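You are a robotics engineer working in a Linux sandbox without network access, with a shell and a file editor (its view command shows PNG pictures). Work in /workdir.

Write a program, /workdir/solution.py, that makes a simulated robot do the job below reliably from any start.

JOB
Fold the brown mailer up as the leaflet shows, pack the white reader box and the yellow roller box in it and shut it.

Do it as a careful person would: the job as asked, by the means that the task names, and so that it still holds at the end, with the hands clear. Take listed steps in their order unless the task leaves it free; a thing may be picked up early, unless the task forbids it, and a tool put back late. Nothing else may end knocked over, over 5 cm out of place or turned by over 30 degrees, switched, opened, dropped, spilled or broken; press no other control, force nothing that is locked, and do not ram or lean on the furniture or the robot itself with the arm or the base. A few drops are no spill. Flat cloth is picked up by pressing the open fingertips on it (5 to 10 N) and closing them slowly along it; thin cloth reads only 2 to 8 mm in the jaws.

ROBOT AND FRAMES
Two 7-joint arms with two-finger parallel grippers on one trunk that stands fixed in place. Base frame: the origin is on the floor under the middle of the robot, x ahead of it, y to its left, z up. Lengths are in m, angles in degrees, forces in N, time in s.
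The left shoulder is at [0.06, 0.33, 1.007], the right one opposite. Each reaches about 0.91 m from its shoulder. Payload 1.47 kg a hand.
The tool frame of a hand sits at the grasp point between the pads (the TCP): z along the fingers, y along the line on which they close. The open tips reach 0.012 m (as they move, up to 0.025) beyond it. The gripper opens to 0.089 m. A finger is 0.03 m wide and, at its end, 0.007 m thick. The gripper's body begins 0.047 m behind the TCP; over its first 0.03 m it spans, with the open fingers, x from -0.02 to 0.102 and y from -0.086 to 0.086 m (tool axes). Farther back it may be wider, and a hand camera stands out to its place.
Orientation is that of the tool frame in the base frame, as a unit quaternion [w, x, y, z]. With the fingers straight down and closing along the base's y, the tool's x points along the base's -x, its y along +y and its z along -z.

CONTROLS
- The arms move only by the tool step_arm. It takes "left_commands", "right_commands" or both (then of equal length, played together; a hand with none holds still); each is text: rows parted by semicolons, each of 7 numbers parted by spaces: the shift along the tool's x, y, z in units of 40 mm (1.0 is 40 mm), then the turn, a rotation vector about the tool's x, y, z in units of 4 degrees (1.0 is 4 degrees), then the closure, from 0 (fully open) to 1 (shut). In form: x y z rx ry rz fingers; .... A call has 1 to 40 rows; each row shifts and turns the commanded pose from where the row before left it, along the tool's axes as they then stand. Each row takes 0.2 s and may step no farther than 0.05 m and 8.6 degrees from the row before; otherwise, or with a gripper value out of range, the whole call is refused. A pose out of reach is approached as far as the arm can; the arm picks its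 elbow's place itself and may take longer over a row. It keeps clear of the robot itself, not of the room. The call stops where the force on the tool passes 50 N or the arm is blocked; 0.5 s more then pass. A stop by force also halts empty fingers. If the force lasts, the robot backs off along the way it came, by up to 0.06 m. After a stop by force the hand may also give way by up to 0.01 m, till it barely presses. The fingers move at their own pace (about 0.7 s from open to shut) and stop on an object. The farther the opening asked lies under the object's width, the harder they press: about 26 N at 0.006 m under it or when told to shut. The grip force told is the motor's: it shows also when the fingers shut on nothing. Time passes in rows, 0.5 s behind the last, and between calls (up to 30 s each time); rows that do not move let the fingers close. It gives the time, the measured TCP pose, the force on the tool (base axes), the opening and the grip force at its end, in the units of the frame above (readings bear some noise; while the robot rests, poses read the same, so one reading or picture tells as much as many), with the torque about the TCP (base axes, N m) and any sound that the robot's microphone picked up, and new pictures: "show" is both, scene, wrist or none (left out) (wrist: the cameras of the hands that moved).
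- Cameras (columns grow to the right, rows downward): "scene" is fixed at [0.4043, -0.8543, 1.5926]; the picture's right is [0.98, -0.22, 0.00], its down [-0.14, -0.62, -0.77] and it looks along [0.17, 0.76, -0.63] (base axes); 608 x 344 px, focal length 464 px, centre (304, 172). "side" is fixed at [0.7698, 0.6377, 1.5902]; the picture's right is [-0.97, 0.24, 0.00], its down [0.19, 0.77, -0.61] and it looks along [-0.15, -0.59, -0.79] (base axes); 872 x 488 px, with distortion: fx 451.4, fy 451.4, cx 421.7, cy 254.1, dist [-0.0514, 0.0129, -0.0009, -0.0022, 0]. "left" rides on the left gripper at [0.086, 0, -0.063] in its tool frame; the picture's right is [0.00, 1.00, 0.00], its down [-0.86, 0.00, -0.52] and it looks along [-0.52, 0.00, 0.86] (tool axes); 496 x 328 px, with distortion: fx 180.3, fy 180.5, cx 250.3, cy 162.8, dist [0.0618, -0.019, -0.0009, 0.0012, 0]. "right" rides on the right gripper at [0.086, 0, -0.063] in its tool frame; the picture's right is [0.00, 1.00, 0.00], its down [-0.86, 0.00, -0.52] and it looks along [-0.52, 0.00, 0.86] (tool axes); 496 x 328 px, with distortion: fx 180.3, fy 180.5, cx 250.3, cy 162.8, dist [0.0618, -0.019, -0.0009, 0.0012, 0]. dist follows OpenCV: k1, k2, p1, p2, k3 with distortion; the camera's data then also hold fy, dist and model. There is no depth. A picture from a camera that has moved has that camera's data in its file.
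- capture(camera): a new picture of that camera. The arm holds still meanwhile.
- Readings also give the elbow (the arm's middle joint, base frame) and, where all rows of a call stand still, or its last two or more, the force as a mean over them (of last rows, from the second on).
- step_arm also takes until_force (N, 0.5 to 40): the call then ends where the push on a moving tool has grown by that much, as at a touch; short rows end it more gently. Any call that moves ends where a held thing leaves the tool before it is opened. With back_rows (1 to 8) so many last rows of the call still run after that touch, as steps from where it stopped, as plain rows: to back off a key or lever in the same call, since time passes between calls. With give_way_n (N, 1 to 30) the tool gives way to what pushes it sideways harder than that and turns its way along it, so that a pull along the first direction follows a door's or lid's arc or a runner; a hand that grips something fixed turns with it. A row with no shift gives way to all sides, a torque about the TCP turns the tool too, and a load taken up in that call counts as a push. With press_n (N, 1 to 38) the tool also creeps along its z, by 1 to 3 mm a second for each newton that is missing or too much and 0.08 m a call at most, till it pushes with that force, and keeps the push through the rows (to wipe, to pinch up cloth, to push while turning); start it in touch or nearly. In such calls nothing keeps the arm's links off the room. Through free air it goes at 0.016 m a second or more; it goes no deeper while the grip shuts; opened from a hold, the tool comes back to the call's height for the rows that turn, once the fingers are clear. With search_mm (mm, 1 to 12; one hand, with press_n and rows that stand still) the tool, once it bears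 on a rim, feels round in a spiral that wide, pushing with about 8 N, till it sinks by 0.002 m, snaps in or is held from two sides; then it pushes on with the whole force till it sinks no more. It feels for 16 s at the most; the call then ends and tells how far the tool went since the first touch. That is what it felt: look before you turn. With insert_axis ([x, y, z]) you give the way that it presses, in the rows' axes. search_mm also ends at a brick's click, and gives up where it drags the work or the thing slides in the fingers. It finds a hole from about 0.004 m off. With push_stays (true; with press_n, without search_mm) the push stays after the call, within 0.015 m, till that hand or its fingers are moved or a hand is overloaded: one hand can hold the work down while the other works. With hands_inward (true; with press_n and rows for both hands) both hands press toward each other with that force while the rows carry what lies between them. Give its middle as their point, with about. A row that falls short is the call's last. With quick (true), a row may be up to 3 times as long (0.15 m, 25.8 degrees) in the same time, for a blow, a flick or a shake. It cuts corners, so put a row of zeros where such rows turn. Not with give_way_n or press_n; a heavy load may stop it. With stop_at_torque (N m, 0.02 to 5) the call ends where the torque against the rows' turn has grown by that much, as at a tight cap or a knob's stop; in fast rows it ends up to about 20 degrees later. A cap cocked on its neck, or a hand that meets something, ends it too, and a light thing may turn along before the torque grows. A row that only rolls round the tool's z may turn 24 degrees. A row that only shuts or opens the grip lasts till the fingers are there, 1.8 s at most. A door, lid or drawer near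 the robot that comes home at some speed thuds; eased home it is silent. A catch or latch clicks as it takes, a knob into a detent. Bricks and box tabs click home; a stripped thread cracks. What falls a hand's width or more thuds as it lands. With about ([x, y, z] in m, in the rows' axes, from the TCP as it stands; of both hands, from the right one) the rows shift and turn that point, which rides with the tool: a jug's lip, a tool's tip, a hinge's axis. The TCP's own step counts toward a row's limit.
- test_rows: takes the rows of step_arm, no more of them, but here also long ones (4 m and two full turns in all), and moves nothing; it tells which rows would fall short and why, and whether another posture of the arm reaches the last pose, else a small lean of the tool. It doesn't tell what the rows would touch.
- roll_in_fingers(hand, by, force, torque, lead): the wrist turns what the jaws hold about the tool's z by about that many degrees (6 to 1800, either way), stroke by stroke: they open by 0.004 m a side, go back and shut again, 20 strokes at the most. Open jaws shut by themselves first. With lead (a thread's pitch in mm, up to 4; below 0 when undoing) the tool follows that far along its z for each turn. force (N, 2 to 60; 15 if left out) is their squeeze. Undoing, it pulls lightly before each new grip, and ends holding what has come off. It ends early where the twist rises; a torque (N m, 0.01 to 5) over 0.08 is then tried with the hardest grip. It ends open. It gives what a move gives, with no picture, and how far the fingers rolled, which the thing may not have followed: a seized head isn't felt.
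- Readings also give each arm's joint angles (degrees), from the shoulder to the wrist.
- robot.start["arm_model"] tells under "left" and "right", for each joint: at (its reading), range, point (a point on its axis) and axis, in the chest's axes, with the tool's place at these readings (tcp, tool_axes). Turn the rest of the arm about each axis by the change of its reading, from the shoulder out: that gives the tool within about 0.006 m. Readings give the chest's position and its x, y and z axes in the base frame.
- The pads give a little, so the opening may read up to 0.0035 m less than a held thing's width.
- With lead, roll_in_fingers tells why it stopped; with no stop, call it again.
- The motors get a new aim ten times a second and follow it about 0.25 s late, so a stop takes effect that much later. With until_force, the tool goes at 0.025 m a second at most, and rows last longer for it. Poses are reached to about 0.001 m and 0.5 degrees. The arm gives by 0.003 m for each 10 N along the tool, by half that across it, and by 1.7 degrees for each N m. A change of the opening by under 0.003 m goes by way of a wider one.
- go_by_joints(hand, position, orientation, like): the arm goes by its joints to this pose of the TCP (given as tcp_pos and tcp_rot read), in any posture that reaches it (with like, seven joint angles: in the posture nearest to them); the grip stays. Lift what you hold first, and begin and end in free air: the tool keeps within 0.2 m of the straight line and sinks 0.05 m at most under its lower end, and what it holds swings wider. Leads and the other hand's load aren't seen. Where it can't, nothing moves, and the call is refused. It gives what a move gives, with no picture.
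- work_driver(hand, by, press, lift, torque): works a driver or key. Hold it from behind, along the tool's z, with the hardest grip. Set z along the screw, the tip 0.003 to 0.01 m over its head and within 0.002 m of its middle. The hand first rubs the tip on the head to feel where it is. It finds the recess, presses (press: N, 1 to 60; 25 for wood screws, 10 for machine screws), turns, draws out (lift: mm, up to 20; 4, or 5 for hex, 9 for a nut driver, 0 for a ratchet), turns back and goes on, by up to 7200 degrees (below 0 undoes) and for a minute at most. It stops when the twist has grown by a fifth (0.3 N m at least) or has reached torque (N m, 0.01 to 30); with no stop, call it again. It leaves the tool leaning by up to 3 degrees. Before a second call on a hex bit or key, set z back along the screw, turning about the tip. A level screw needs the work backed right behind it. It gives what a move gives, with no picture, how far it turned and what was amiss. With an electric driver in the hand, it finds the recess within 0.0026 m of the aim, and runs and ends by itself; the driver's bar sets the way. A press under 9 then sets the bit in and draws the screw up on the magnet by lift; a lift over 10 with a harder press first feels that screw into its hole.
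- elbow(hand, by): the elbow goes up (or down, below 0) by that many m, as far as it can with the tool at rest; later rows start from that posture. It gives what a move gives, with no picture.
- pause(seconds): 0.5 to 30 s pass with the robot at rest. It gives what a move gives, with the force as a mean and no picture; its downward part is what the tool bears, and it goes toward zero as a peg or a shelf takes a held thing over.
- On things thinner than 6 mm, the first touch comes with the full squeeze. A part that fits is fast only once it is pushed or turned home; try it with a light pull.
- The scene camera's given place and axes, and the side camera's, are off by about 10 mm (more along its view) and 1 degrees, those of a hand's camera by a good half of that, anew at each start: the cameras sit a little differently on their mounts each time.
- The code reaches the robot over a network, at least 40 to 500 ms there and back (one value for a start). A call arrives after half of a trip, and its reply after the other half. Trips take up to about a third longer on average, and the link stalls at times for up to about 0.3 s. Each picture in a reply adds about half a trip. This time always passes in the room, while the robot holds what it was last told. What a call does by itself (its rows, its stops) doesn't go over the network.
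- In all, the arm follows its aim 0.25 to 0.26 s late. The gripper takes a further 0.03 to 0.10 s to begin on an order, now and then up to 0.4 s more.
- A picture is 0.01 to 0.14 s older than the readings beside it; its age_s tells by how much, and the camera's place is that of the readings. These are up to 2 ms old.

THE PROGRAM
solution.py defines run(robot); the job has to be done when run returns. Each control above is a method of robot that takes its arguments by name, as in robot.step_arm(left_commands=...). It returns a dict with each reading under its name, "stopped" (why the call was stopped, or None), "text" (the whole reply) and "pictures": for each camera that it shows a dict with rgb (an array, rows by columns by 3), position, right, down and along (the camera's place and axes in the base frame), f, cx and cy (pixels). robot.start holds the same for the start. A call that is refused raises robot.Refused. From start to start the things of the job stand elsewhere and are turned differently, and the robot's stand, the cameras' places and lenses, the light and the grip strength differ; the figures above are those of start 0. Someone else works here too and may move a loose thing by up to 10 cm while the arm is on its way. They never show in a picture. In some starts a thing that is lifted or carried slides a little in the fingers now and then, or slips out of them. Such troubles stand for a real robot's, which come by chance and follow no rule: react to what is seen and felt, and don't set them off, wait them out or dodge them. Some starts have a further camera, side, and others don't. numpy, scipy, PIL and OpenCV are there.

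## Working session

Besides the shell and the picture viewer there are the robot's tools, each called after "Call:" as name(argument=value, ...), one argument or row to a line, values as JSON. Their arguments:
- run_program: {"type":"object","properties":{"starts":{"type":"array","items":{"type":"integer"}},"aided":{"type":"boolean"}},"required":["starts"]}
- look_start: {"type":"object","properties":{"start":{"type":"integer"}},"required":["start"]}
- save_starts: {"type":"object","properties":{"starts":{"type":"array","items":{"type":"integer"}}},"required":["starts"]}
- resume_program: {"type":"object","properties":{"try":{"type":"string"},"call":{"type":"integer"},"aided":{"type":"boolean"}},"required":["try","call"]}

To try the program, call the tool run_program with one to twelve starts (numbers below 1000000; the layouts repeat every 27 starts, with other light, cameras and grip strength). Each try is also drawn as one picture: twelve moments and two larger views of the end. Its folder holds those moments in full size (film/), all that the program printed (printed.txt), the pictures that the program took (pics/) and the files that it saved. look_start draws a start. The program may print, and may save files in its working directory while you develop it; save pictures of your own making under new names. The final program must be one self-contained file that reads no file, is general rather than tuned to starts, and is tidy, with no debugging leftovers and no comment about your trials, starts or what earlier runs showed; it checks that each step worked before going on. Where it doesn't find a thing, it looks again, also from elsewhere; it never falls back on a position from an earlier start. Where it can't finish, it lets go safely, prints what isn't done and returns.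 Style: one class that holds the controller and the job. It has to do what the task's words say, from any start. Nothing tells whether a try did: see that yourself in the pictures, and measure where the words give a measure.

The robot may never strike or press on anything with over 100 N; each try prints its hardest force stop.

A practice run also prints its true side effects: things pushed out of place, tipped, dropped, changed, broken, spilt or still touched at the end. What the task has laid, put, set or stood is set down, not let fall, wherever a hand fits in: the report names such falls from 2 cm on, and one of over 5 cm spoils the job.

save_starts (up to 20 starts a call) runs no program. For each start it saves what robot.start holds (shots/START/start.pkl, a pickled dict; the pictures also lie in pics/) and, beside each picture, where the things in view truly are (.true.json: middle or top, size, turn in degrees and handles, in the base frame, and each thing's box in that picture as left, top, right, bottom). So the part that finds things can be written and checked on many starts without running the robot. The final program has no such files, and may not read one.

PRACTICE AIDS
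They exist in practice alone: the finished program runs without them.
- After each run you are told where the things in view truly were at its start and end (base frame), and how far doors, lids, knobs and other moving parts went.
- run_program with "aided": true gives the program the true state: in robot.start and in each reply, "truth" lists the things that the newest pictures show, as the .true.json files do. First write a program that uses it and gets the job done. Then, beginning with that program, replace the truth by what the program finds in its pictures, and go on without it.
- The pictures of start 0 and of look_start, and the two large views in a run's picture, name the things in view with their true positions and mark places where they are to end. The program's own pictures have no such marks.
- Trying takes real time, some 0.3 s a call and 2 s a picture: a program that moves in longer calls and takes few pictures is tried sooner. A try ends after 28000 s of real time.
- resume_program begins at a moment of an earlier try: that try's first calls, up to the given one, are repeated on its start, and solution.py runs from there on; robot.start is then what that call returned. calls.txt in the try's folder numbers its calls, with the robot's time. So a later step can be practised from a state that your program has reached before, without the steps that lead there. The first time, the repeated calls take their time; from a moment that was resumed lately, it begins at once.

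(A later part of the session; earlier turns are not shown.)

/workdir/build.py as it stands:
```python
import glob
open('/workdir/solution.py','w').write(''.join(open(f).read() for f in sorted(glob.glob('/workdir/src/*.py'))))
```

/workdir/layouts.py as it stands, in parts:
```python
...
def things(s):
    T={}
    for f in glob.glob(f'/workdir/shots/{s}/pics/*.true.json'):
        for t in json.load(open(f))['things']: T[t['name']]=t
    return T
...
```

```bash
cd /workdir && cat dev.py
```

```text
import numpy as np, os, sys, time
from scipy.spatial.transform import Rotation as Rot
np.set_printoptions(suppress=True,precision=1,linewidth=200)
DOWN=np.diag([-1.,1,-1])
def Rz(a): return Rot.from_euler('z',a,degrees=True).as_matrix()
def Ry(a): return Rot.from_euler('y',a,degrees=True).as_matrix()
def Rx(a): return Rot.from_euler('x',a,degrees=True).as_matrix()
def tipz(g):
    w=0.0889*(1-g)/2
    y=w-0.0090
    return np.sqrt(0.055**2-y*y)-0.04204+0.012
def ori(cam,lean=0,to=0):
    """fingers down, camera side towards azimuth cam (mailer frame), hand leaning towards azimuth 'to'"""
    return Rz(to)@Ry(lean)@Rz(-to)@Rz(cam-180)@DOWN
from kin import Arm
class C:
    def __init__(s,robot):
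        s.r=robot; s.last=robot.start; s.g={h:(1. if s.last[h+'_opening']<0.003 else max(0,1-s.last[h+'_opening']/0.0889)) for h in('left','right')}
        s.cmd={h:s.pose(h) for h in s.g}; s.lost={h:True for h in s.g}; s.T={}; s.upd(s.last)
        import pickle; st=robot.start if 'arm_model' in robot.start else pickle.load(open('/workdir/shots/0/start.pkl','rb'))
        s.arm={h:Arm(st['arm_model'][h],np.array(st['chest position'])) for h in s.g}
    def upd(s,rep):
        t=rep.get('truth')
        if t is None: return []
        if isinstance(t,dict): t=t['things']
        for x in t: s.T[x['name']]=x
        return t
    def frame(s,c=None,yaw=None):
        m=s.T.get('brown mailer')
        if c is None: c=m['centre'];yaw=m['yaw']
        s.O=np.array([c[0],c[1],0.74]); s.M=Rz(yaw)
    def see(s,*cams,tag=''):
        out={}
        for c in cams:
            for x in s.upd(s.r.capture(camera=c)):
                if 'now' in x: out[x['name'][13:]]=x['now']
                if x['name']=='brown mailer': out['M']=(x['centre'],x['yaw'],x['tilt'])
        if out: print('SEE',tag,{k:v for k,v in out.items() if k=='M' or abs(v)>0.5})
    def pose(s,h):
        q=s.last[h+'_tcp_rot']
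        return np.array(s.last[h+'_tcp_pos']),Rot.from_quat([q[1],q[2],q[3],q[0]]).as_matrix()
    def tip(s,h,off=(0,0,0)):
        p,R=s.pose(h); g=1-s.last[h+'_opening']/0.0889
        return s.M.T@(p+R@(np.array(off)/1000+[0,0,tipz(g)])-s.O)*1000
    def W(s,p,R,g,off=(0,0,0)):
        """waypoint: point (tip centre + off, mm, tool axes) at p (mm, mailer frame)"""
        Rw=s.M@R
        return (s.O+s.M@np.array(p,float)/1000-Rw@(np.array(off)/1000+[0,0,tipz(g)]),Rw,g)
    def play(s,left=None,right=None,step=0.04,ang=8.5,tag='',**kw):
        paths={h:w for h,w in(('left',left),('right',right)) if w}
        n=max(len(w) for w in paths.values())
        rows={h:[] for h in paths}; cur={h:(*s.cmd[h],s.g[h]) for h in paths}
        for i in range(n):
            tg={h:w[min(i,len(w)-1)] for h,w in paths.items()}
            rv={h:Rot.from_matrix(cur[h][1].T@tg[h][1]).as_rotvec() for h in paths}
            k=int(max(max(1,np.ceil(np.linalg.norm(tg[h][0]-cur[h][0])/step-1e-6),np.ceil(np.degrees(np.linalg.norm(rv[h]))/(23.5 if np.linalg.norm(rv[h][:2])<1e-5 and np.linalg.norm(tg[h][0]-cur[h][0])<1e-6 else ang)-1e-6)) for h in paths))
            for h in paths:
                Rc=cur[h][1]
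                for j in range(k):
                    d=Rc.T@(tg[h][0]-cur[h][0])/k/0.04
                    rows[h].append(' '.join('%.5f'%x for x in [*d,*(np.degrees(rv[h])/k/4),tg[h][2]]))
                    Rc=Rc@Rot.from_rotvec(rv[h]/k).as_matrix()
                cur[h]=tg[h]
        N=len(next(iter(rows.values())))
        for a in range(0,N,40):
            s.last=s.r.step_arm(**{h+'_commands':';'.join(r[a:a+40]) for h,r in rows.items()},**kw)
            if s.last['stopped']: break
        if 'held thing left' in (s.last['stopped'] or ''):
            print('   (left the tool: again)')
            for h in s.g: s.cmd[h]=s.pose(h) if h in paths else s.cmd[h]
            return s.play(left,right,step,ang,tag,**kw)
        if s.last['stopped'] and 'until_force' not in kw: print('STOP',s.last['stopped']); s.see('side'); raise SystemExit
        for h in paths:
            s.g[h]=cur[h][2]; p,R=s.pose(h)
            e=np.linalg.norm(p-cur[h][0])*1000; ea=np.degrees(Rot.from_matrix(R.T@cur[h][1]).magnitude())
            bad=bool(s.last['stopped']) or 'press_n' in kw or 'out of reach' in s.last['text']
            free=np.linalg.norm(s.last[h+'_force'])<2
            if bad: s.cmd[h]=(p,R); s.lost[h]=True
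            elif s.lost[h] and free: s.cmd[h]=(p,R); s.lost[h]=False
            else: s.cmd[h]=cur[h][:2]
            if s.verbose: print(tag,h[0],'tip',s.tip(h),'err',s.M.T@(p-cur[h][0])*1000,'%.1f'%ea,'F',s.M.T@s.last[h+'_force'],'op %.1f'%(s.last[h+'_opening']*1000),'t',s.last['clock'],(s.last['stopped'] or '')[:60])
        for l in s.last['text'].split('\n'):
            if 'reach' in l or 'sound' in l or 'heard' in l or 'click' in l or ('stopped' in l and 'as much as was asked' not in l): print('   !!',l[:200])
    track=True; verbose=True
    def joints(s,h,w,like=None):
        if like is None:
            q,e=s.arm[h].natural(w[0],w[1]); like=[float(x) for x in np.degrees(q)]; print('like',np.degrees(q),e)
        q=Rot.from_matrix(w[1]).as_quat()
        s.last=s.r.go_by_joints(hand=h,position=[float(x) for x in w[0]],orientation=[float(q[3]),*map(float,q[:3])],like=like)
        s.cmd[h]=s.pose(h); print('joints',h,s.last[h+'_joint angles'],s.tip(h),s.last['clock'])

    def here(s,h,d=(0,0,0)):
        return (s.cmd[h][0]+s.M@np.array(d,float)/1000,s.cmd[h][1],s.g[h])
    def axis(s,h,d):
        return [float(x) for x in s.cmd[h][1].T@s.M@np.array(d,float)]
    def ang(s,*names):
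        T={x['name']:x for x in s.upd(s.last)}; return [T.get('brown mailer '+n,{}).get('now') for n in names]
    def F(s,h): return s.M.T@s.last[h+'_force']

    def locate(s,*cams):
        """mailer frame from the true pivots"""
        PV={'back wall':(0,56.6),'front wall':(0,-56.5),'left outer wall':(-98.3,0),'right outer wall':(98.3,0)}
        T={}
        for c in cams or ('side',):
            for x in s.upd(s.r.capture(camera=c)): T[x['name']]=x
        m=T.get('brown mailer')
        if m is None: print('NO MAILER') if hasattr(s.r,'work_driver') else 0; return
        ys=[]
        for n,x in T.items():
            k=n[13:]
            if k in('left outer wall','right outer wall','left wall top','right wall top','left inner wall','right inner wall'):
                d=(np.array(x['pivot'])-m['centre'])[:2]*(1 if k[0]=='r' else -1); ys.append(d*np.linalg.norm(d))
        yaw=m['yaw']
        if ys:
            d=np.sum(ys,0); y=np.degrees(np.arctan2(d[1],d[0])); yaw+=np.clip((y-yaw+180)%360-180,-.5,.5)
        s.frame(m['centre'],yaw); print('LOC',m['centre'],'%.1f'%yaw,m['tilt'],{n[13:]:x['now'] for n,x in T.items() if abs(x.get('now',0))>.5},'t',s.last['clock'])
    def hold(s,h,p,R,g,f=25,up=4,other=None,want=(0,0)):
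        """p = tip centre on the card; lands the lowest corner"""
        w=44.5*(1-g)+4.6; z=2.5+15*abs(R[2,0])+w*abs(R[2,1])
        s.play(**{h:[s.W([p[0],p[1],z+up],R,g)]},**(other or {}))
        out=s.M.T@(s.cmd[h][0]-s.arm[h].P[0]); out=out[:2]/np.linalg.norm(out[:2])
        d=np.r_[-.25*f*out-.5*np.array(want),0]
        s.play(**{h:[s.here(h,d*k) for k in(0,0,0,.3,.6,1,1,1)]},press_n=f,push_stays=True,insert_axis=s.axis(h,[0,0,-1]))
        print('hold',h,s.tip(h),s.F(h))
        for k in range(2):
            e=s.F(h)[:2]-want
            if np.linalg.norm(e)<5: break
            d=[*(e*.45),0]
            s.play(**{h:[s.here(h,d)]*3},press_n=f,push_stays=True,insert_axis=s.axis(h,[0,0,-1]))
            print(' trim',np.array(d),s.tip(h),s.F(h))
def look(d,cam):
    """hand along d (tip->wrist), camera side nearest to cam"""
    z=-np.array(d,float); z/=np.linalg.norm(z); x=np.array(cam,float); x-=z*(x@z); x/=np.linalg.norm(x)
    return np.column_stack([x,np.cross(z,x),z])
def sind(a): return np.sin(np.radians(a))
def cosd(a): return np.cos(np.radians(a))
CORN=np.array([[x,y,-h] for x in(-15,15) for y,h in((4.6,0),(-4.6,0),(11.5,7.5),(-11.5,7.5))])
def touch(p,n,R):
    """tip centre such that the closed fingers just reach the plane through p, pushing along n"""
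    n=np.array(n,float); n/=np.linalg.norm(n)
    return np.array(p,float)-n*(CORN@R.T@n).max()
def mir(s,p): return np.array([s*p[0],*p[1:]],float)
def mirR(s,R): return R if s>0 else np.diag([-1.,1,1])@R@np.diag([1.,-1,1])
def slerp(A,B,k): return A@Rot.from_rotvec(k*Rot.from_matrix(A.T@B).as_rotvec()).as_matrix()
HAND={1:'right',-1:'left'}
```

```bash
cd /workdir && cat mock.py off.py t1.py layouts.py mont.py && ls runs | tail -12 && ls runs/042_start1 runs/042_start1/pics
```

```text
"""kinematic stand-in for the robot: reports hand-hand / hand-table clearance, reach and joint limits per call"""
import numpy as np, pickle, sys, traceback
from scipy.spatial.transform import Rotation as Rot
from scipy.spatial import cKDTree
from kin import Arm
def boxpts(x,y,z,d=7):
    g=[np.linspace(a,b,max(2,int(np.ceil((b-a)/d))+1)) for a,b in(x,y,z)]
    P=np.stack(np.meshgrid(*g,indexing='ij'),-1); m=np.zeros(P.shape[:3],bool)
    m[[0,-1]]=1;m[:,[0,-1]]=1;m[:,:,[0,-1]]=1
    return P[m]
BODY=np.vstack([boxpts((-29,29),(-52,52),(-80,-45)),boxpts((-37,37),(-50,50),(-150,-80)),boxpts((-58,-33),(-18,18),(-112,-77)),
  boxpts((72,108),(-14,14),(-95,-60)),boxpts((37,58),(-5,5),(-122,-103)),boxpts((58,80),(-5,5),(-107,-88))])
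def tipz(g):
    y=0.0889*(1-g)/2-0.0090
    return np.sqrt(0.055**2-y*y)-0.04204+0.012
def hand(g):
    w=44.45*(1-g); t=tipz(g)*1000; P=[BODY]
    for s in(1,-1):
        for B in (boxpts((-15,15),(w,w+4.6),(t-7.5,t),4),boxpts((-15,15),(w,w+11.5),(t-41,t-7.5),5),boxpts((-11,11),(w+4,w+22),(t-52,t-41)),boxpts((-9,9),(w+10,53+.77*w),(t-66-.2*w,t-52-.2*w))):
            P.append(B*[1,s,1])
    return np.vstack(P)/1000
def seg(a,b,r): n=int(np.linalg.norm(b-a)/.012)+2; return np.c_[np.linspace(a,b,n),np.full(n,r)]
def links(arm,q):
    p,R,P,A=arm.fk(q); z=R[:,2]
    A=A.copy(); A[4]*=-np.sign(A[4]@(P[3]-P[5])); side=P[5]+A[5]*.075*arm.sg
    return np.vstack([seg(p-.16*z,p-.25*z,.039),seg(p-.245*z,P[5],.041),seg(P[5],side,.040),seg(side,side-A[4]*.08,.032),seg(side-A[4]*.08,P[5]-A[4]*.18,.038),seg(P[5]-A[4]*.17,P[5]-A[4]*.34,.047),seg(P[5]-A[4]*.34,P[3],.055),seg(P[3],P[0],.06)])
class Refused(Exception): pass
class Mock:
    Refused=Refused
    def __init__(s,start=25,verbose=True):
        s.start=pickle.load(open(f'/workdir/shots/{start}/start.pkl','rb')); st=s.start; s.verbose=verbose
        s.arm={h:Arm(st['arm_model'][h],np.array(st['chest position'])) for h in('left','right')}
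        for h,a in s.arm.items(): a.sg=-1 if h=='right' else 1
        s.q={h:np.radians(st[h+'_joint angles']) for h in s.arm}; s.g={h:0. for h in s.arm}; s.t=0; s.n=0
        s.cmd={h:s.arm[h].fk(s.q[h])[:2] for h in s.arm}; s.log=[]; s.obst=None
    def reply(s):
        r=dict(stopped=None,text='',clock=round(s.t,1),pictures={})
        for h in s.arm:
            p,R=s.cmd[h]; q=Rot.from_matrix(R).as_quat()
            r.update({h+'_tcp_pos':list(p),h+'_tcp_rot':[q[3],*q[:3]],h+'_force':[0,0,0],h+'_moment':[0,0,0],h+'_opening':.0889*(1-s.g[h]),h+'_grip_force':0,h+'_joint angles':list(np.round(np.degrees(s.q[h]),1))})
        return r
    def clear(s):
        H={h:hand(s.g[h])@s.cmd[h][1].T+s.cmd[h][0] for h in s.arm}; L={h:links(s.arm[h],s.q[h]) for h in s.arm}
        T={h:cKDTree(H[h]) for h in H}
        d=T['left'].query(H['right'],distance_upper_bound=.1)[0].min()
        dl=min((T[a].query(L[b][:,:3])[0]-L[b][:,3]).min() for a,b in(('left','right'),('right','left')))
        dl=min(dl,(np.linalg.norm(L['left'][:,None,:3]-L['right'][None,:,:3],axis=2)-L['left'][:,None,3]-L['right'][None,:,3]).min())
        n=len(BODY)
        return [min(d,.099)*1000,dl*1000]+[(min(H[h][:n,2].min(),(L[h][:,2]-L[h][:,3]).min())-.74)*1000 for h in H]+[(min(H[h][:,0].min(),(L[h][:30,0]-L[h][:30,3]).min()))*1000 for h in H]
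    def note(s,what,cl,err):
        s.n+=1; cl=np.min(cl,0); st=[f for f in traceback.extract_stack() if f.filename.endswith(('steps.py','solution.py')) and f.name not in('move','play','run','hold','call')]
        where='%s:%d'%(st[-1].name,st[-1].lineno) if st else ''
        s.log.append((where,cl,err,{h:np.degrees(s.q[h]) for h in s.q}))
        if s.verbose: print('%3d %-16s t%5.0f hands %3.0f arms %4.0f bodyz %4.0f %4.0f minx %4.0f %4.0f'%(s.n,where,s.t,*cl),'IKERR %.0f'%(err*1000) if err>.001 else '',*[np.round(np.degrees(s.q[h])).astype(int) for h in what])
    def step_arm(s,**kw):
        rows={h:np.array([[float(x) for x in r.split()] for r in kw[h+'_commands'].split(';')]) for h in s.arm if kw.get(h+'_commands')}
        n=len(next(iter(rows.values()))); cl=[]; err=0
        for i in range(n):
            for h,r in rows.items():
                p,R=s.cmd[h]; assert np.linalg.norm(r[i,:3])<=1.2501 and np.linalg.norm(r[i,3:6])*4<=(24.01 if abs(r[i,:5]).max()<1e-4 else 8.601),r[i]
                s.cmd[h]=(p+R@r[i,:3]*.04,R@Rot.from_rotvec(np.radians(r[i,3:6]*4)).as_matrix()); s.g[h]=r[i,6]
                s.q[h],e=s.arm[h].ik(*s.cmd[h],s.q[h],pref=s.q[h][2]*.8,it=25); err=max(err,e)
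            if i%2==1 or i==n-1: cl.append(s.clear())
        s.t+=.2*n+.9; s.note(rows,cl,err); return s.reply()
    def go_by_joints(s,hand,position,orientation,like):
        o=orientation; s.cmd[hand]=(np.array(position),Rot.from_quat([*o[1:],o[0]]).as_matrix())
        s.q[hand],e=s.arm[hand].ik(*s.cmd[hand],np.radians(like)); s.t+=4; s.note([hand],[s.clear()],e); return s.reply()
    def capture(s,camera): return s.reply()
    def pause(s,seconds): return s.reply()
import sys,glob,time,pickle; sys.path.insert(0,'/workdir')
import build, solution as S, numpy as np, cv2
from util import load
from layouts import things
from mock import Mock
np.set_printoptions(suppress=True,precision=2,linewidth=200)
def job(): return S.MailerJob(Mock(verbose=False))
def views(j,files): return [j.view(f[:-4].split('_')[-1],load(f)) for f in files]
def draw(j,v,st,k=2):
    im=cv2.resize(v['rgb'][...,::-1],None,fx=k,fy=k,interpolation=cv2.INTER_CUBIC)
    P=j.project(v,j.rims(st)[0])
    for p in P: cv2.circle(im,tuple(np.int32((p+.5)*k)),0,(0,0,255),-1)
    r=j.match_outline(v,st,2)
    if r is not None:
        for p,w in zip(r[3],r[4]): cv2.circle(im,tuple(np.int32((p+.5)*k)),1,(0,255,0),-1)
    return im
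from off import *
for s in (1,2,5,13):
    j=job(); V=views(j,sorted(glob.glob(f'runs/042_start{s}/pics/00[4-9]_[lr]*.png'))); t=time.time()
    st=j.find_blank(V); t1=time.time()-t
    st,q,sg=j.fit(V,st,dict(x=30,y=30,yaw=10),True,(20,14,10,6,4,3,2,2)); m=things(s)['brown mailer']
    print(s,'%.1f %.1f %.2f'%(st['x'],st['y'],st['yaw']),m['centre'],m['yaw'],'q %.2f'%q,np.array(list(sg.values())),j.mount['left'],j.mount['right'],'%.1f %.1f'%(t1,time.time()-t))
    pickle.dump((st,j.mount),open(f'/tmp/cal{s}.pkl','wb'))
    # mosaic
    u,v=np.meshgrid(np.arange(0,240,.25),np.arange(295,-130,-.25)); acc=globals().setdefault('acc',np.zeros(u.shape)); wt=globals().setdefault('wt',np.zeros(u.shape)+1e-6)
    for w in V:
      for sd in(1,-1):
        X=np.stack([sd*u,v,u*0+1.5],-1)@S.yawed(st['yaw']).T+[st['x'],st['y'],740]; px=j.project(w,X)
        ok=j.sample((w['card']|w['bench']|(cv2.dilate(w['card']*np.uint8(1),np.ones((5,5)))&cv2.dilate(w['bench']*np.uint8(1),np.ones((5,5)))>0)),px); d=X-w['position']; k=ok*(np.abs(d[...,2])/np.linalg.norm(d,axis=2)**2*300)**4
        acc+=k*j.sample(w['rgb'][...,0]*1.-w['rgb'][...,2],px); wt+=k
im=acc/wt; pickle.dump(im,open('/tmp/mosaic.pkl','wb'))
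g=cv2.cvtColor(np.uint8(np.clip(im*1.4+140,0,255)),cv2.COLOR_GRAY2BGR)
for p in S.PANELS.values(): cv2.polylines(g,[np.int32([(a*4,(295-b)*4) for a,b in p[3]])],1,(0,0,255))
cv2.imwrite('v/a.png',np.rot90(g,-1))
import json,glob,numpy as np,cv2
EDGE={**{s:.30 for s in (5,6,8,13,15,20,21,22,23,24)},**{s:.345 for s in (1,3,4,7,9,10,12,14,16,18,25)},**{s:.395 for s in (0,2,11,17,19)},26:.44}
half=[(0,-116.7),(122,-114),(147,-99),(147,-59.5),(159,-57.5),(224.5,-51),(227,-41),(227,41),(224.5,51),(159,57.5),(147,59.5),(147,99),(122,114),(95,117),(86.6,121),(110,131),(128,149),(138,167),(138,203),(86.6,221),(82,227),(82,259),(75,275),(60,281),(0,281)]
OUT=np.array(half+[(-u,v) for u,v in half[::-1]])/1000
def things(s):
    T={}
    for f in glob.glob(f'/workdir/shots/{s}/pics/*.true.json'):
        for t in json.load(open(f))['things']: T[t['name']]=t
    return T
def R2(a): a=np.radians(a); return np.array([[np.cos(a),-np.sin(a)],[np.sin(a),np.cos(a)]])
if __name__=='__main__':
    tiles=[]
    for s in range(27):
        T=things(s); im=np.full((230,330,3),255,np.uint8)
        px=lambda P:np.int32(np.c_[165-(P[:,1]-.03)*330,225-(P[:,0]-.18)*310])
        m=T['brown mailer']; e=EDGE[s]
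        cv2.fillPoly(im,[px(np.array([[e,-1],[e,1],[2,1],[2,-1]]))],(230,230,190))
        cv2.line(im,*map(tuple,px(np.array([[e+.43,-1],[e+.43,1]]))),(0,0,0))
        cv2.fillPoly(im,[px(OUT@R2(m['yaw']).T+m['centre'][:2])],(90,150,200))
        for n,t in T.items():
            if 'size' in t and 'mailer' not in n:
                b=np.array([[1,1],[1,-1],[-1,-1],[-1,1]])*np.array(t['size'][:2])/2
                col=(0,220,255) if 'yellow' in n else (255,255,255) if 'white' in n else (90,90,90)
                cv2.fillPoly(im,[px(b@R2(t['yaw']).T+t['centre'][:2])],col); cv2.polylines(im,[px(b@R2(t['yaw']).T+t['centre'][:2])],1,(0,0,0))
        cv2.putText(im,'%d (%.2f,%.2f) %d'%(s,*m['centre'][:2],m['yaw']),(3,14),0,.5,(0,0,255)); im[:,-1]=0; im[-1]=0
        tiles.append(im)
    tiles+=[tiles[0]*0]
    cv2.imwrite('v/a.png',np.vstack([np.hstack(tiles[i:i+4]) for i in range(0,28,4)]))
import sys
from PIL import Image, ImageDraw
# usage: mont.py out cols scale files...(file[:x0,y0,x1,y1][@rot])
out,cols,sc=sys.argv[1],int(sys.argv[2]),float(sys.argv[3])
ims=[]
for f in sys.argv[4:]:
    rot=0
    if '@' in f: f,rot=f.split('@'); rot=int(rot)
    box=None
    if ':' in f: f,b=f.split(':'); box=tuple(map(int,b.split(',')))
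    im=Image.open(f).convert('RGB')
    if box: im=im.crop(box)
    if rot: im=im.rotate(rot,expand=True)
    im=im.resize((int(im.width*sc),int(im.height*sc)),Image.LANCZOS)
    ImageDraw.Draw(im).text((3,3),f.split('/')[-1],fill='red')
    ims.append(im)
W=max(i.width for i in ims);H=max(i.height for i in ims)
M=Image.new('RGB',(W*cols,H*((len(ims)+cols-1)//cols)))
for k,i in enumerate(ims): M.paste(i,(k%cols*W,k//cols*H))
M.save(out)
034_start25
035_start25
036_start25
037_start25
038_start25
039_start25
040_start25
041_start25
042_start1
042_start13
042_start2
042_start5
runs/042_start1:
calls.txt
film
film.png
pics
printed.txt
solution.py

runs/042_start1/pics:
000_left.json
000_left.png
000_right.json
000_right.png
000_scene.json
000_scene.png
000_side.json
000_side.png
004_left.json
004_left.png
004_right.json
004_right.png
005_left.json
005_left.png
005_right.json
005_right.png
007_left.json
007_left.png
007_right.json
007_right.png
008_left.json
008_left.png
008_right.json
008_right.png
008_scene.json
008_scene.png
```

```bash
cd /workdir && python layouts.py && cat runs/041_start25/printed.txt | cut -c1-220 | tail -60; cat util.py
```

```text
pinch tip [-95.7 -29.4  19.9] op 9.3 F [-0.7  0.5 -0.1] [ 4.6 -1.  19.9] [90.0, 70.5, 109.7, 89.6, 89.6, 87.9, 89.5]
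dragged tip [-95.7 -29.2  18.1] op 9.3 F [-2.  -5.3 33. ] [ 4.5 -0.1 20.7] [90.0, 78.0, 102.3, 89.6, 89.6, 87.9, 89.5]
   !! heard: click, click
wallhold [-95.5 -22.4  42. ] [-3.1 -3.2 20.9]
LOC [0.461, 0.058, 0.741] -90.8 0 {'left wall top': 80.7, 'left front ear': 89.8, 'left inner wall': 99.7, 'left outer wall': 90.3, 'left back ear': 89.8, 'front wall': 87.8, 'back wall': 89.5, 'lid': 4.2, 'right lid win
like [ -8.8  51.7  -0.  103.  -97.2 -93.4  20.8] 5.982202696458346e-08
joints right [-80.0, 76.8, 79.6, 131.6, 21.9, 41.9, -119.1] [188.2  46.5 198.8] 314.4
SEE  {'M': ([0.461, 0.058, 0.741], -91.0, 0), 'left wall top': 80.8, 'left front ear': 89.7, 'left inner wall': 99.6, 'left outer wall': 90.2, 'left back ear': 89.7, 'front wall': 87.8, 'right lid wing': -1.1, 'back wall
tuck pinch R [ 65.7  46.8 200.7] 3 [-2.2  2.6  1.2] L [-1.5 -2.7 17.3] [11.1, -2.0, -1.0, 0.4]
   !! right hand out of reach, approached as far as the arm can: row 14 (row 14: joint 2, 7 at its end (1 is at the shoulder); short by 0.006 m and 8.0 degrees)
tuck over R [ 64.2  21.1 164.4] 3 [-1.7 -0.4  0.3] L [-3.1 -1.5 16.9] [10.7, 100.8, -1.0, 0.4]
tuck free R [199.2  35.2 201.5] 0 [-0.2 -0.1  0.1] L [-1.9 -0.9 16. ] [6.2, 52.0, -1.0, 0.4]
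wing45 R [120.8  23.6 112.8] 0 [3.  1.4 0.9] L [-2.9 -2.  17.6] [13.8, None, 39.5, 0.4]
wingover R [ 55.9  33.  119. ] 0 [ 0.7 -1.5 -0.6] L [-2.6 -1.3 17.5] [0.3, 51.9, 154.9, 0.4]
wingfree R [222.1  -1.9 163.3] 0 [-0.4  0.3 -0.1] L [-1.8 -2.8 19.6] [3.2, 51.9, 79.5, 0.4]
like [  38.8  -14.4    0.   146.1  -19.6   35.9 -125.6] 9.982248503818528e-08
joints right [38.2, -14.4, 0.8, 146.2, -19.7, 35.7, -125.5] [149.7 -50.4 149.8] 338.6
wallhold [ 96.2 -21.3  41.4] [ 3.1 -0.4 15.1]
like [ -16.9   38.6    0.    89.4   48.8  102.7 -140.3] 2.7282855831451733e-08
joints left [-17.0, 38.7, 0.1, 89.3, 48.7, 102.8, -140.3] [-198.2   77.   158.4] 350.4
wing45 R [ 95.5 -21.2  41.3] 10 [ 5.4 -1.9 17.1] L [-1.6  2.1  0.6] [13.6, None, 79.5, 36.9]
wingover R [ 95.2 -21.   41.3] 10 [ 4.5 -0.1 17. ] L [-1.1 -1.2 -0.6] [-1.7, 51.8, 79.5, 152.0]
wingfree R [ 94.8 -21.   41.3] 10 [ 3.  -1.5 19.1] L [-1.2  0.3  0.5] [3.0, 51.8, 79.5, 81.0]
like [ -5.6  -4.1  -0.  136.4  34.1  56.3  62.1] 4.368168887487671e-08
joints left [-2.9, -3.9, -2.7, 136.2, 34.0, 56.4, 62.2] [-207.7   -2.5  134.5] 364.4
funnel [-87.   -1.2  69.8] [-1.2  0.2 14.1]
LOC [0.464, 0.058, 0.741] -91.2 0 {'left wall top': 81.1, 'left outer wall': 89.6, 'left lid wing': 81.0, 'left inner wall': 98.2, 'left front ear': 89.5, 'left back ear': 89.5, 'lid': 3.0, 'front wall': 87.7, 'back wall
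like [ 19.9   0.1   0.  120.2  25.5  54.2  57. ] 3.437141346355888e-08
joints right [18.2, 0.3, 1.8, 120.1, 25.4, 54.2, 57.3] [145.7  41.1 204.6] 376.4
V0 R [110.1  40.4 127.4] 85 [-0.   0.8  0.1] L [-0.3 -0.5 14.5] [3.0, 51.7, 79.4, 81.0]
SEE  {'M': ([0.464, 0.058, 0.741], -91.0, 0), 'left wall top': 81.1, 'right lid wing': 79.4, 'left outer wall': 89.8, 'left inner wall': 98.2, 'left lid wing': 81.0, 'left front ear': 89.5, 'left back ear': 89.5, 'right 
V40 R [ 79.4  12.9 101. ] 50 [1.3 1.3 4.3] L [-2.7 -1.4 15.3] [32.9, 51.0, 95.9, 91.5]
V54 R [79.2  4.9 90.6] 48 [0.3 0.8 5.6] L [-2.1 -0.1 14.3] [46.3, 51.0, 98.7, 92.0]
SEE  {'M': ([0.464, 0.058, 0.741], -91.0, 0), 'left lid wing': 92.0, 'left wall top': 81.1, 'right lid wing': 98.7, 'right wall top': 90.1, 'left outer wall': 90.0, 'left inner wall': 98.2, 'left front ear': 89.6, 'left 
round R [ 50.8 -40.  116.7] 88 [1.9 0.4 2.3] L [-2.4 -0.8 15.5] [48.7, 50.9, 88.0, 90.3]
tuck115 R [ 45.  -21.4  98.9] 45 [ 1.2 -2.9  2.6] L [-3.5  0.3 15.3] [52.5, 116.1, 88.1, 89.9]
tuckin R [ 44.1 -28.5  84.8] 47 [ 0.4 -2.1  5.2] L [-3.  -0.3 15.3] [62.1, 109.9, 88.3, 89.9]
SEE  {'M': ([0.462, 0.058, 0.741], -92.0, 0), 'left wall top': 81.1, 'left lid wing': 89.8, 'tuck flap': 109.9, 'left outer wall': 90.4, 'left inner wall': 98.2, 'left front ear': 90.0, 'lid': 62.3, 'right lid wing': 88.
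down R [ 30.1 -60.8  71.7] 58 [-0.2  1.2  2.7] L [-0.8 -0.3  0.2] [91.1, 88.3, 89.0, 89.0]
free R [ 60.9 -62.1 180.2] 58 [-0.   0.3 -0.5] L [-0.2 -0.6  0.4] [91.2, 88.3, 89.0, 89.0]
SEE  {'M': ([0.445, 0.068, 0.741], -94.0, 0), 'left wall top': 81.1, 'left outer wall': 89.6, 'left lid wing': 89.0, 'left inner wall': 98.2, 'right wall top': 90.1, 'left front ear': 89.5, 'lid': 91.2, 'right lid wing':
import json,numpy as np,cv2
from PIL import Image
def load(f):
    p=json.load(open(f.replace('.png','.json')))
    for k in('position','right','down','along'):p[k]=np.array(p[k])
    p['rgb']=np.array(Image.open(f).convert('RGB'));return p
def proj(p,X):
    X=np.asarray(X,float);d=X-p['position'];z=d@p['along'];x=d@p['right']/z;y=d@p['down']/z
    k1,k2,p1,p2,k3=p.get('dist',[0]*5);r=x*x+y*y;k=1+k1*r+k2*r*r+k3*r**3
    xd=x*k+2*p1*x*y+p2*(r+2*x*x);yd=y*k+p1*(r+2*y*y)+2*p2*x*y
    return np.stack([p['f']*xd+p['cx'],p.get('fy',p['f'])*yd+p['cy']],-1)
def rect(p,c,yaw,ur,vr,z,res=0.0005):
    a=np.radians(yaw);U=np.array([np.cos(a),np.sin(a),0]);V=np.array([-np.sin(a),np.cos(a),0])
    u,v=np.meshgrid(np.arange(ur[0],ur[1],res),np.arange(vr[1],vr[0],-res))
    X=np.array([c[0],c[1],z])+u[...,None]*U+v[...,None]*V
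    m=proj(p,X).astype(np.float32)
    return cv2.remap(p['rgb'],m[...,0],m[...,1],cv2.INTER_CUBIC)
```

View /workdir/v/a.png

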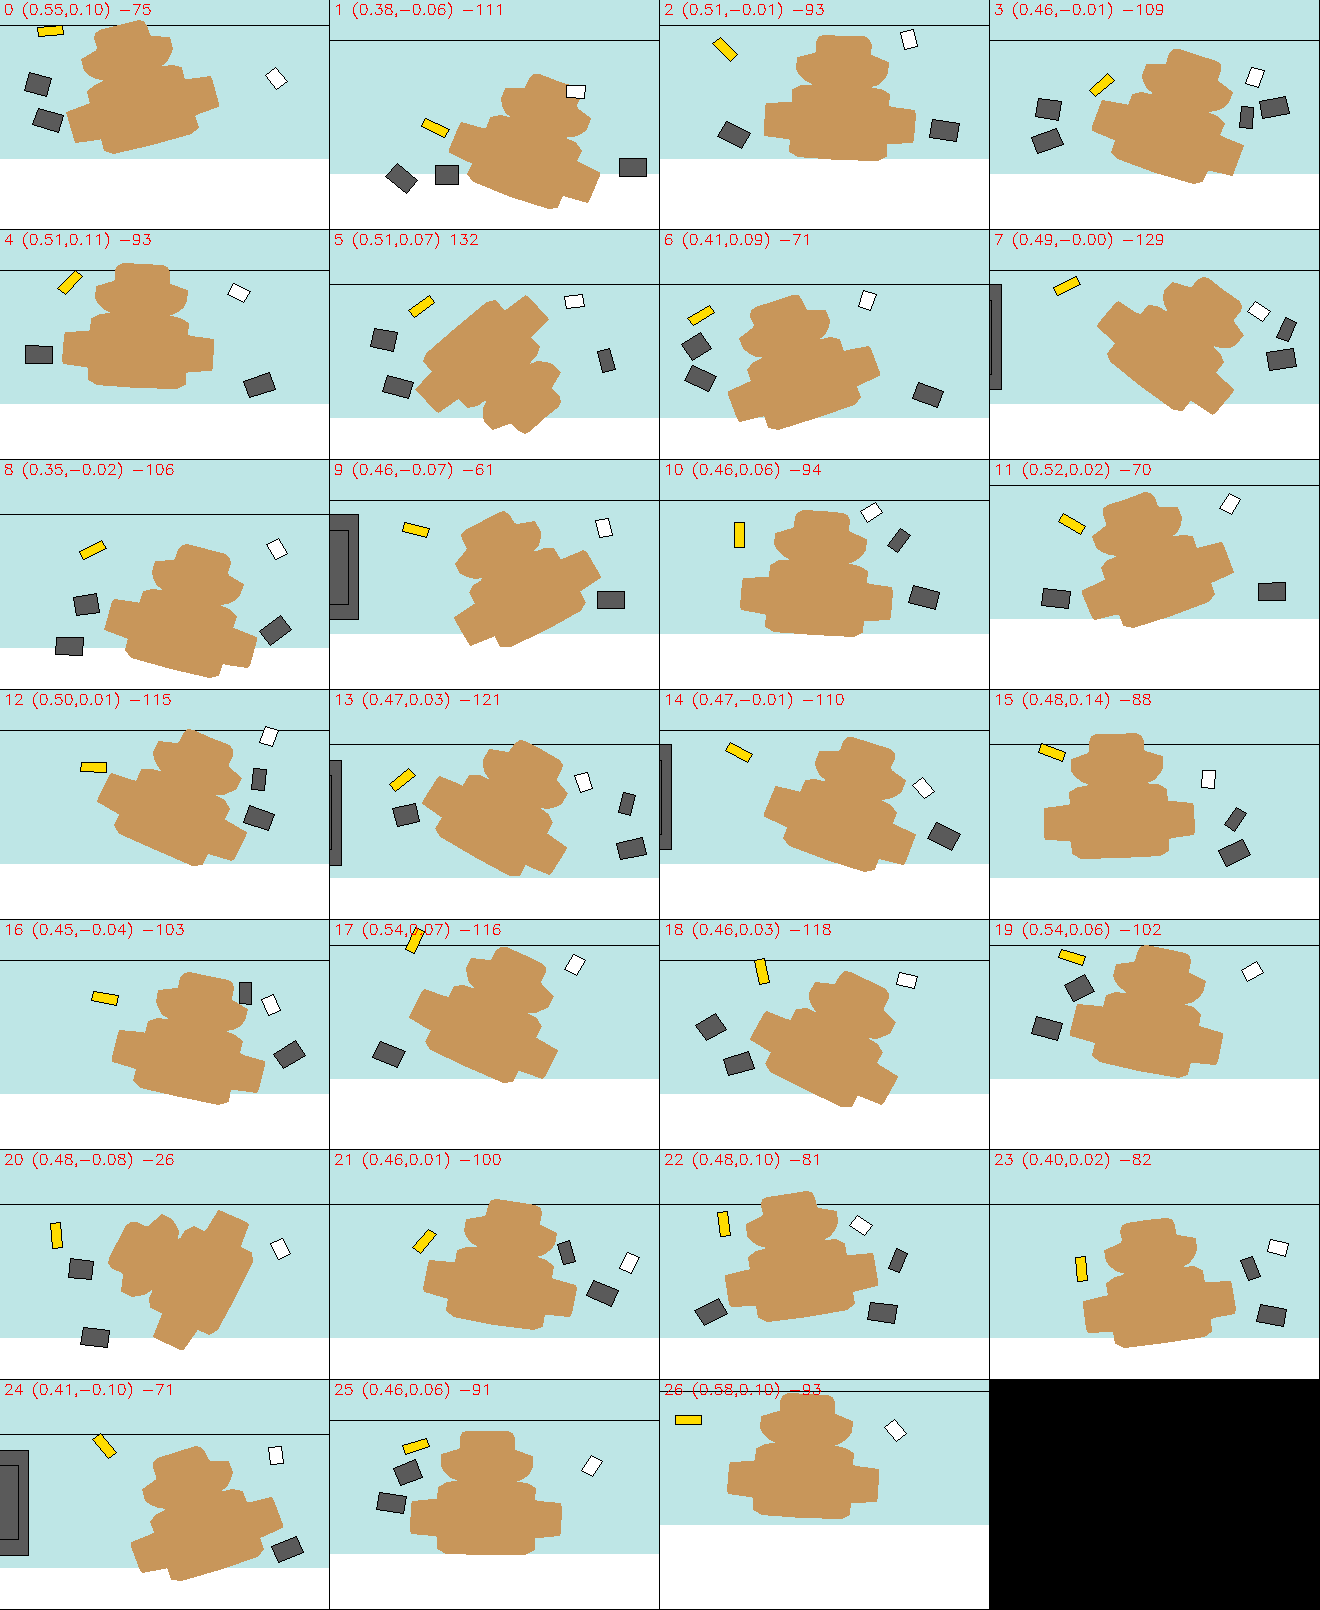

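```bash
cd /workdir && python mont.py v/a.png 3 0.9 runs/042_start1/pics/00{4,5,7}_right.png runs/042_start13/pics/00{4,5,7}_right.png runs/042_start13/pics/00{4,5,7}_left.png && python -c "
from layouts import things
for s in (1,13):
  for n,t in things(s).items():
    if 'mailer ' not in n: print(s,n,t.get('centre'),t.get('size'),t.get('yaw'))
"; cat runs/042_start1/calls.txt | cut -c1-150; grep -n "def run" -A30 runs/042_start1/solution.py
```

```text
1 6.7 s go_by_joints
2 8.7 s go_by_joints
3 10.2 s step_arm
4 13.4 s step_arm
5 16.6 s step_arm
6 19.8 s step_arm
305:def run(robot):
306-    import json
307-    j=MailerJob(robot)
308-    P=lambda s,u,v,z,cam,lean=0,to=0:j.at((u,v,z),downward(cam,lean,to),1,side=s)
309-    for s in HAND: j.swing(s,P(s,170,20,300,-90))
310-    j.move({s:[P(s,170,20,300,-90)] for s in HAND},show='wrist')
311-    j.move({s:[P(s,170,120,300,-180)] for s in HAND},show='wrist')
312-    j.move({s:[P(s,130,60,250,-270)] for s in HAND},show='wrist')
313-    j.move({s:[P(s,110,60,190,-360)] for s in HAND},show='both')
314-    print(j.reading['text']); print(j.reading['truth'])Traceback (most recent call last):
  File "/workdir/mont.py", line 11, in <module>
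    im=Image.open(f).convert('RGB')
       ~~~~~~~~~~^^^
    fp = builtins.open(filename, "rb")
FileNotFoundError: [Errno 2] No such file or directory: 'runs/042_start13/pics/004_right.png'
```

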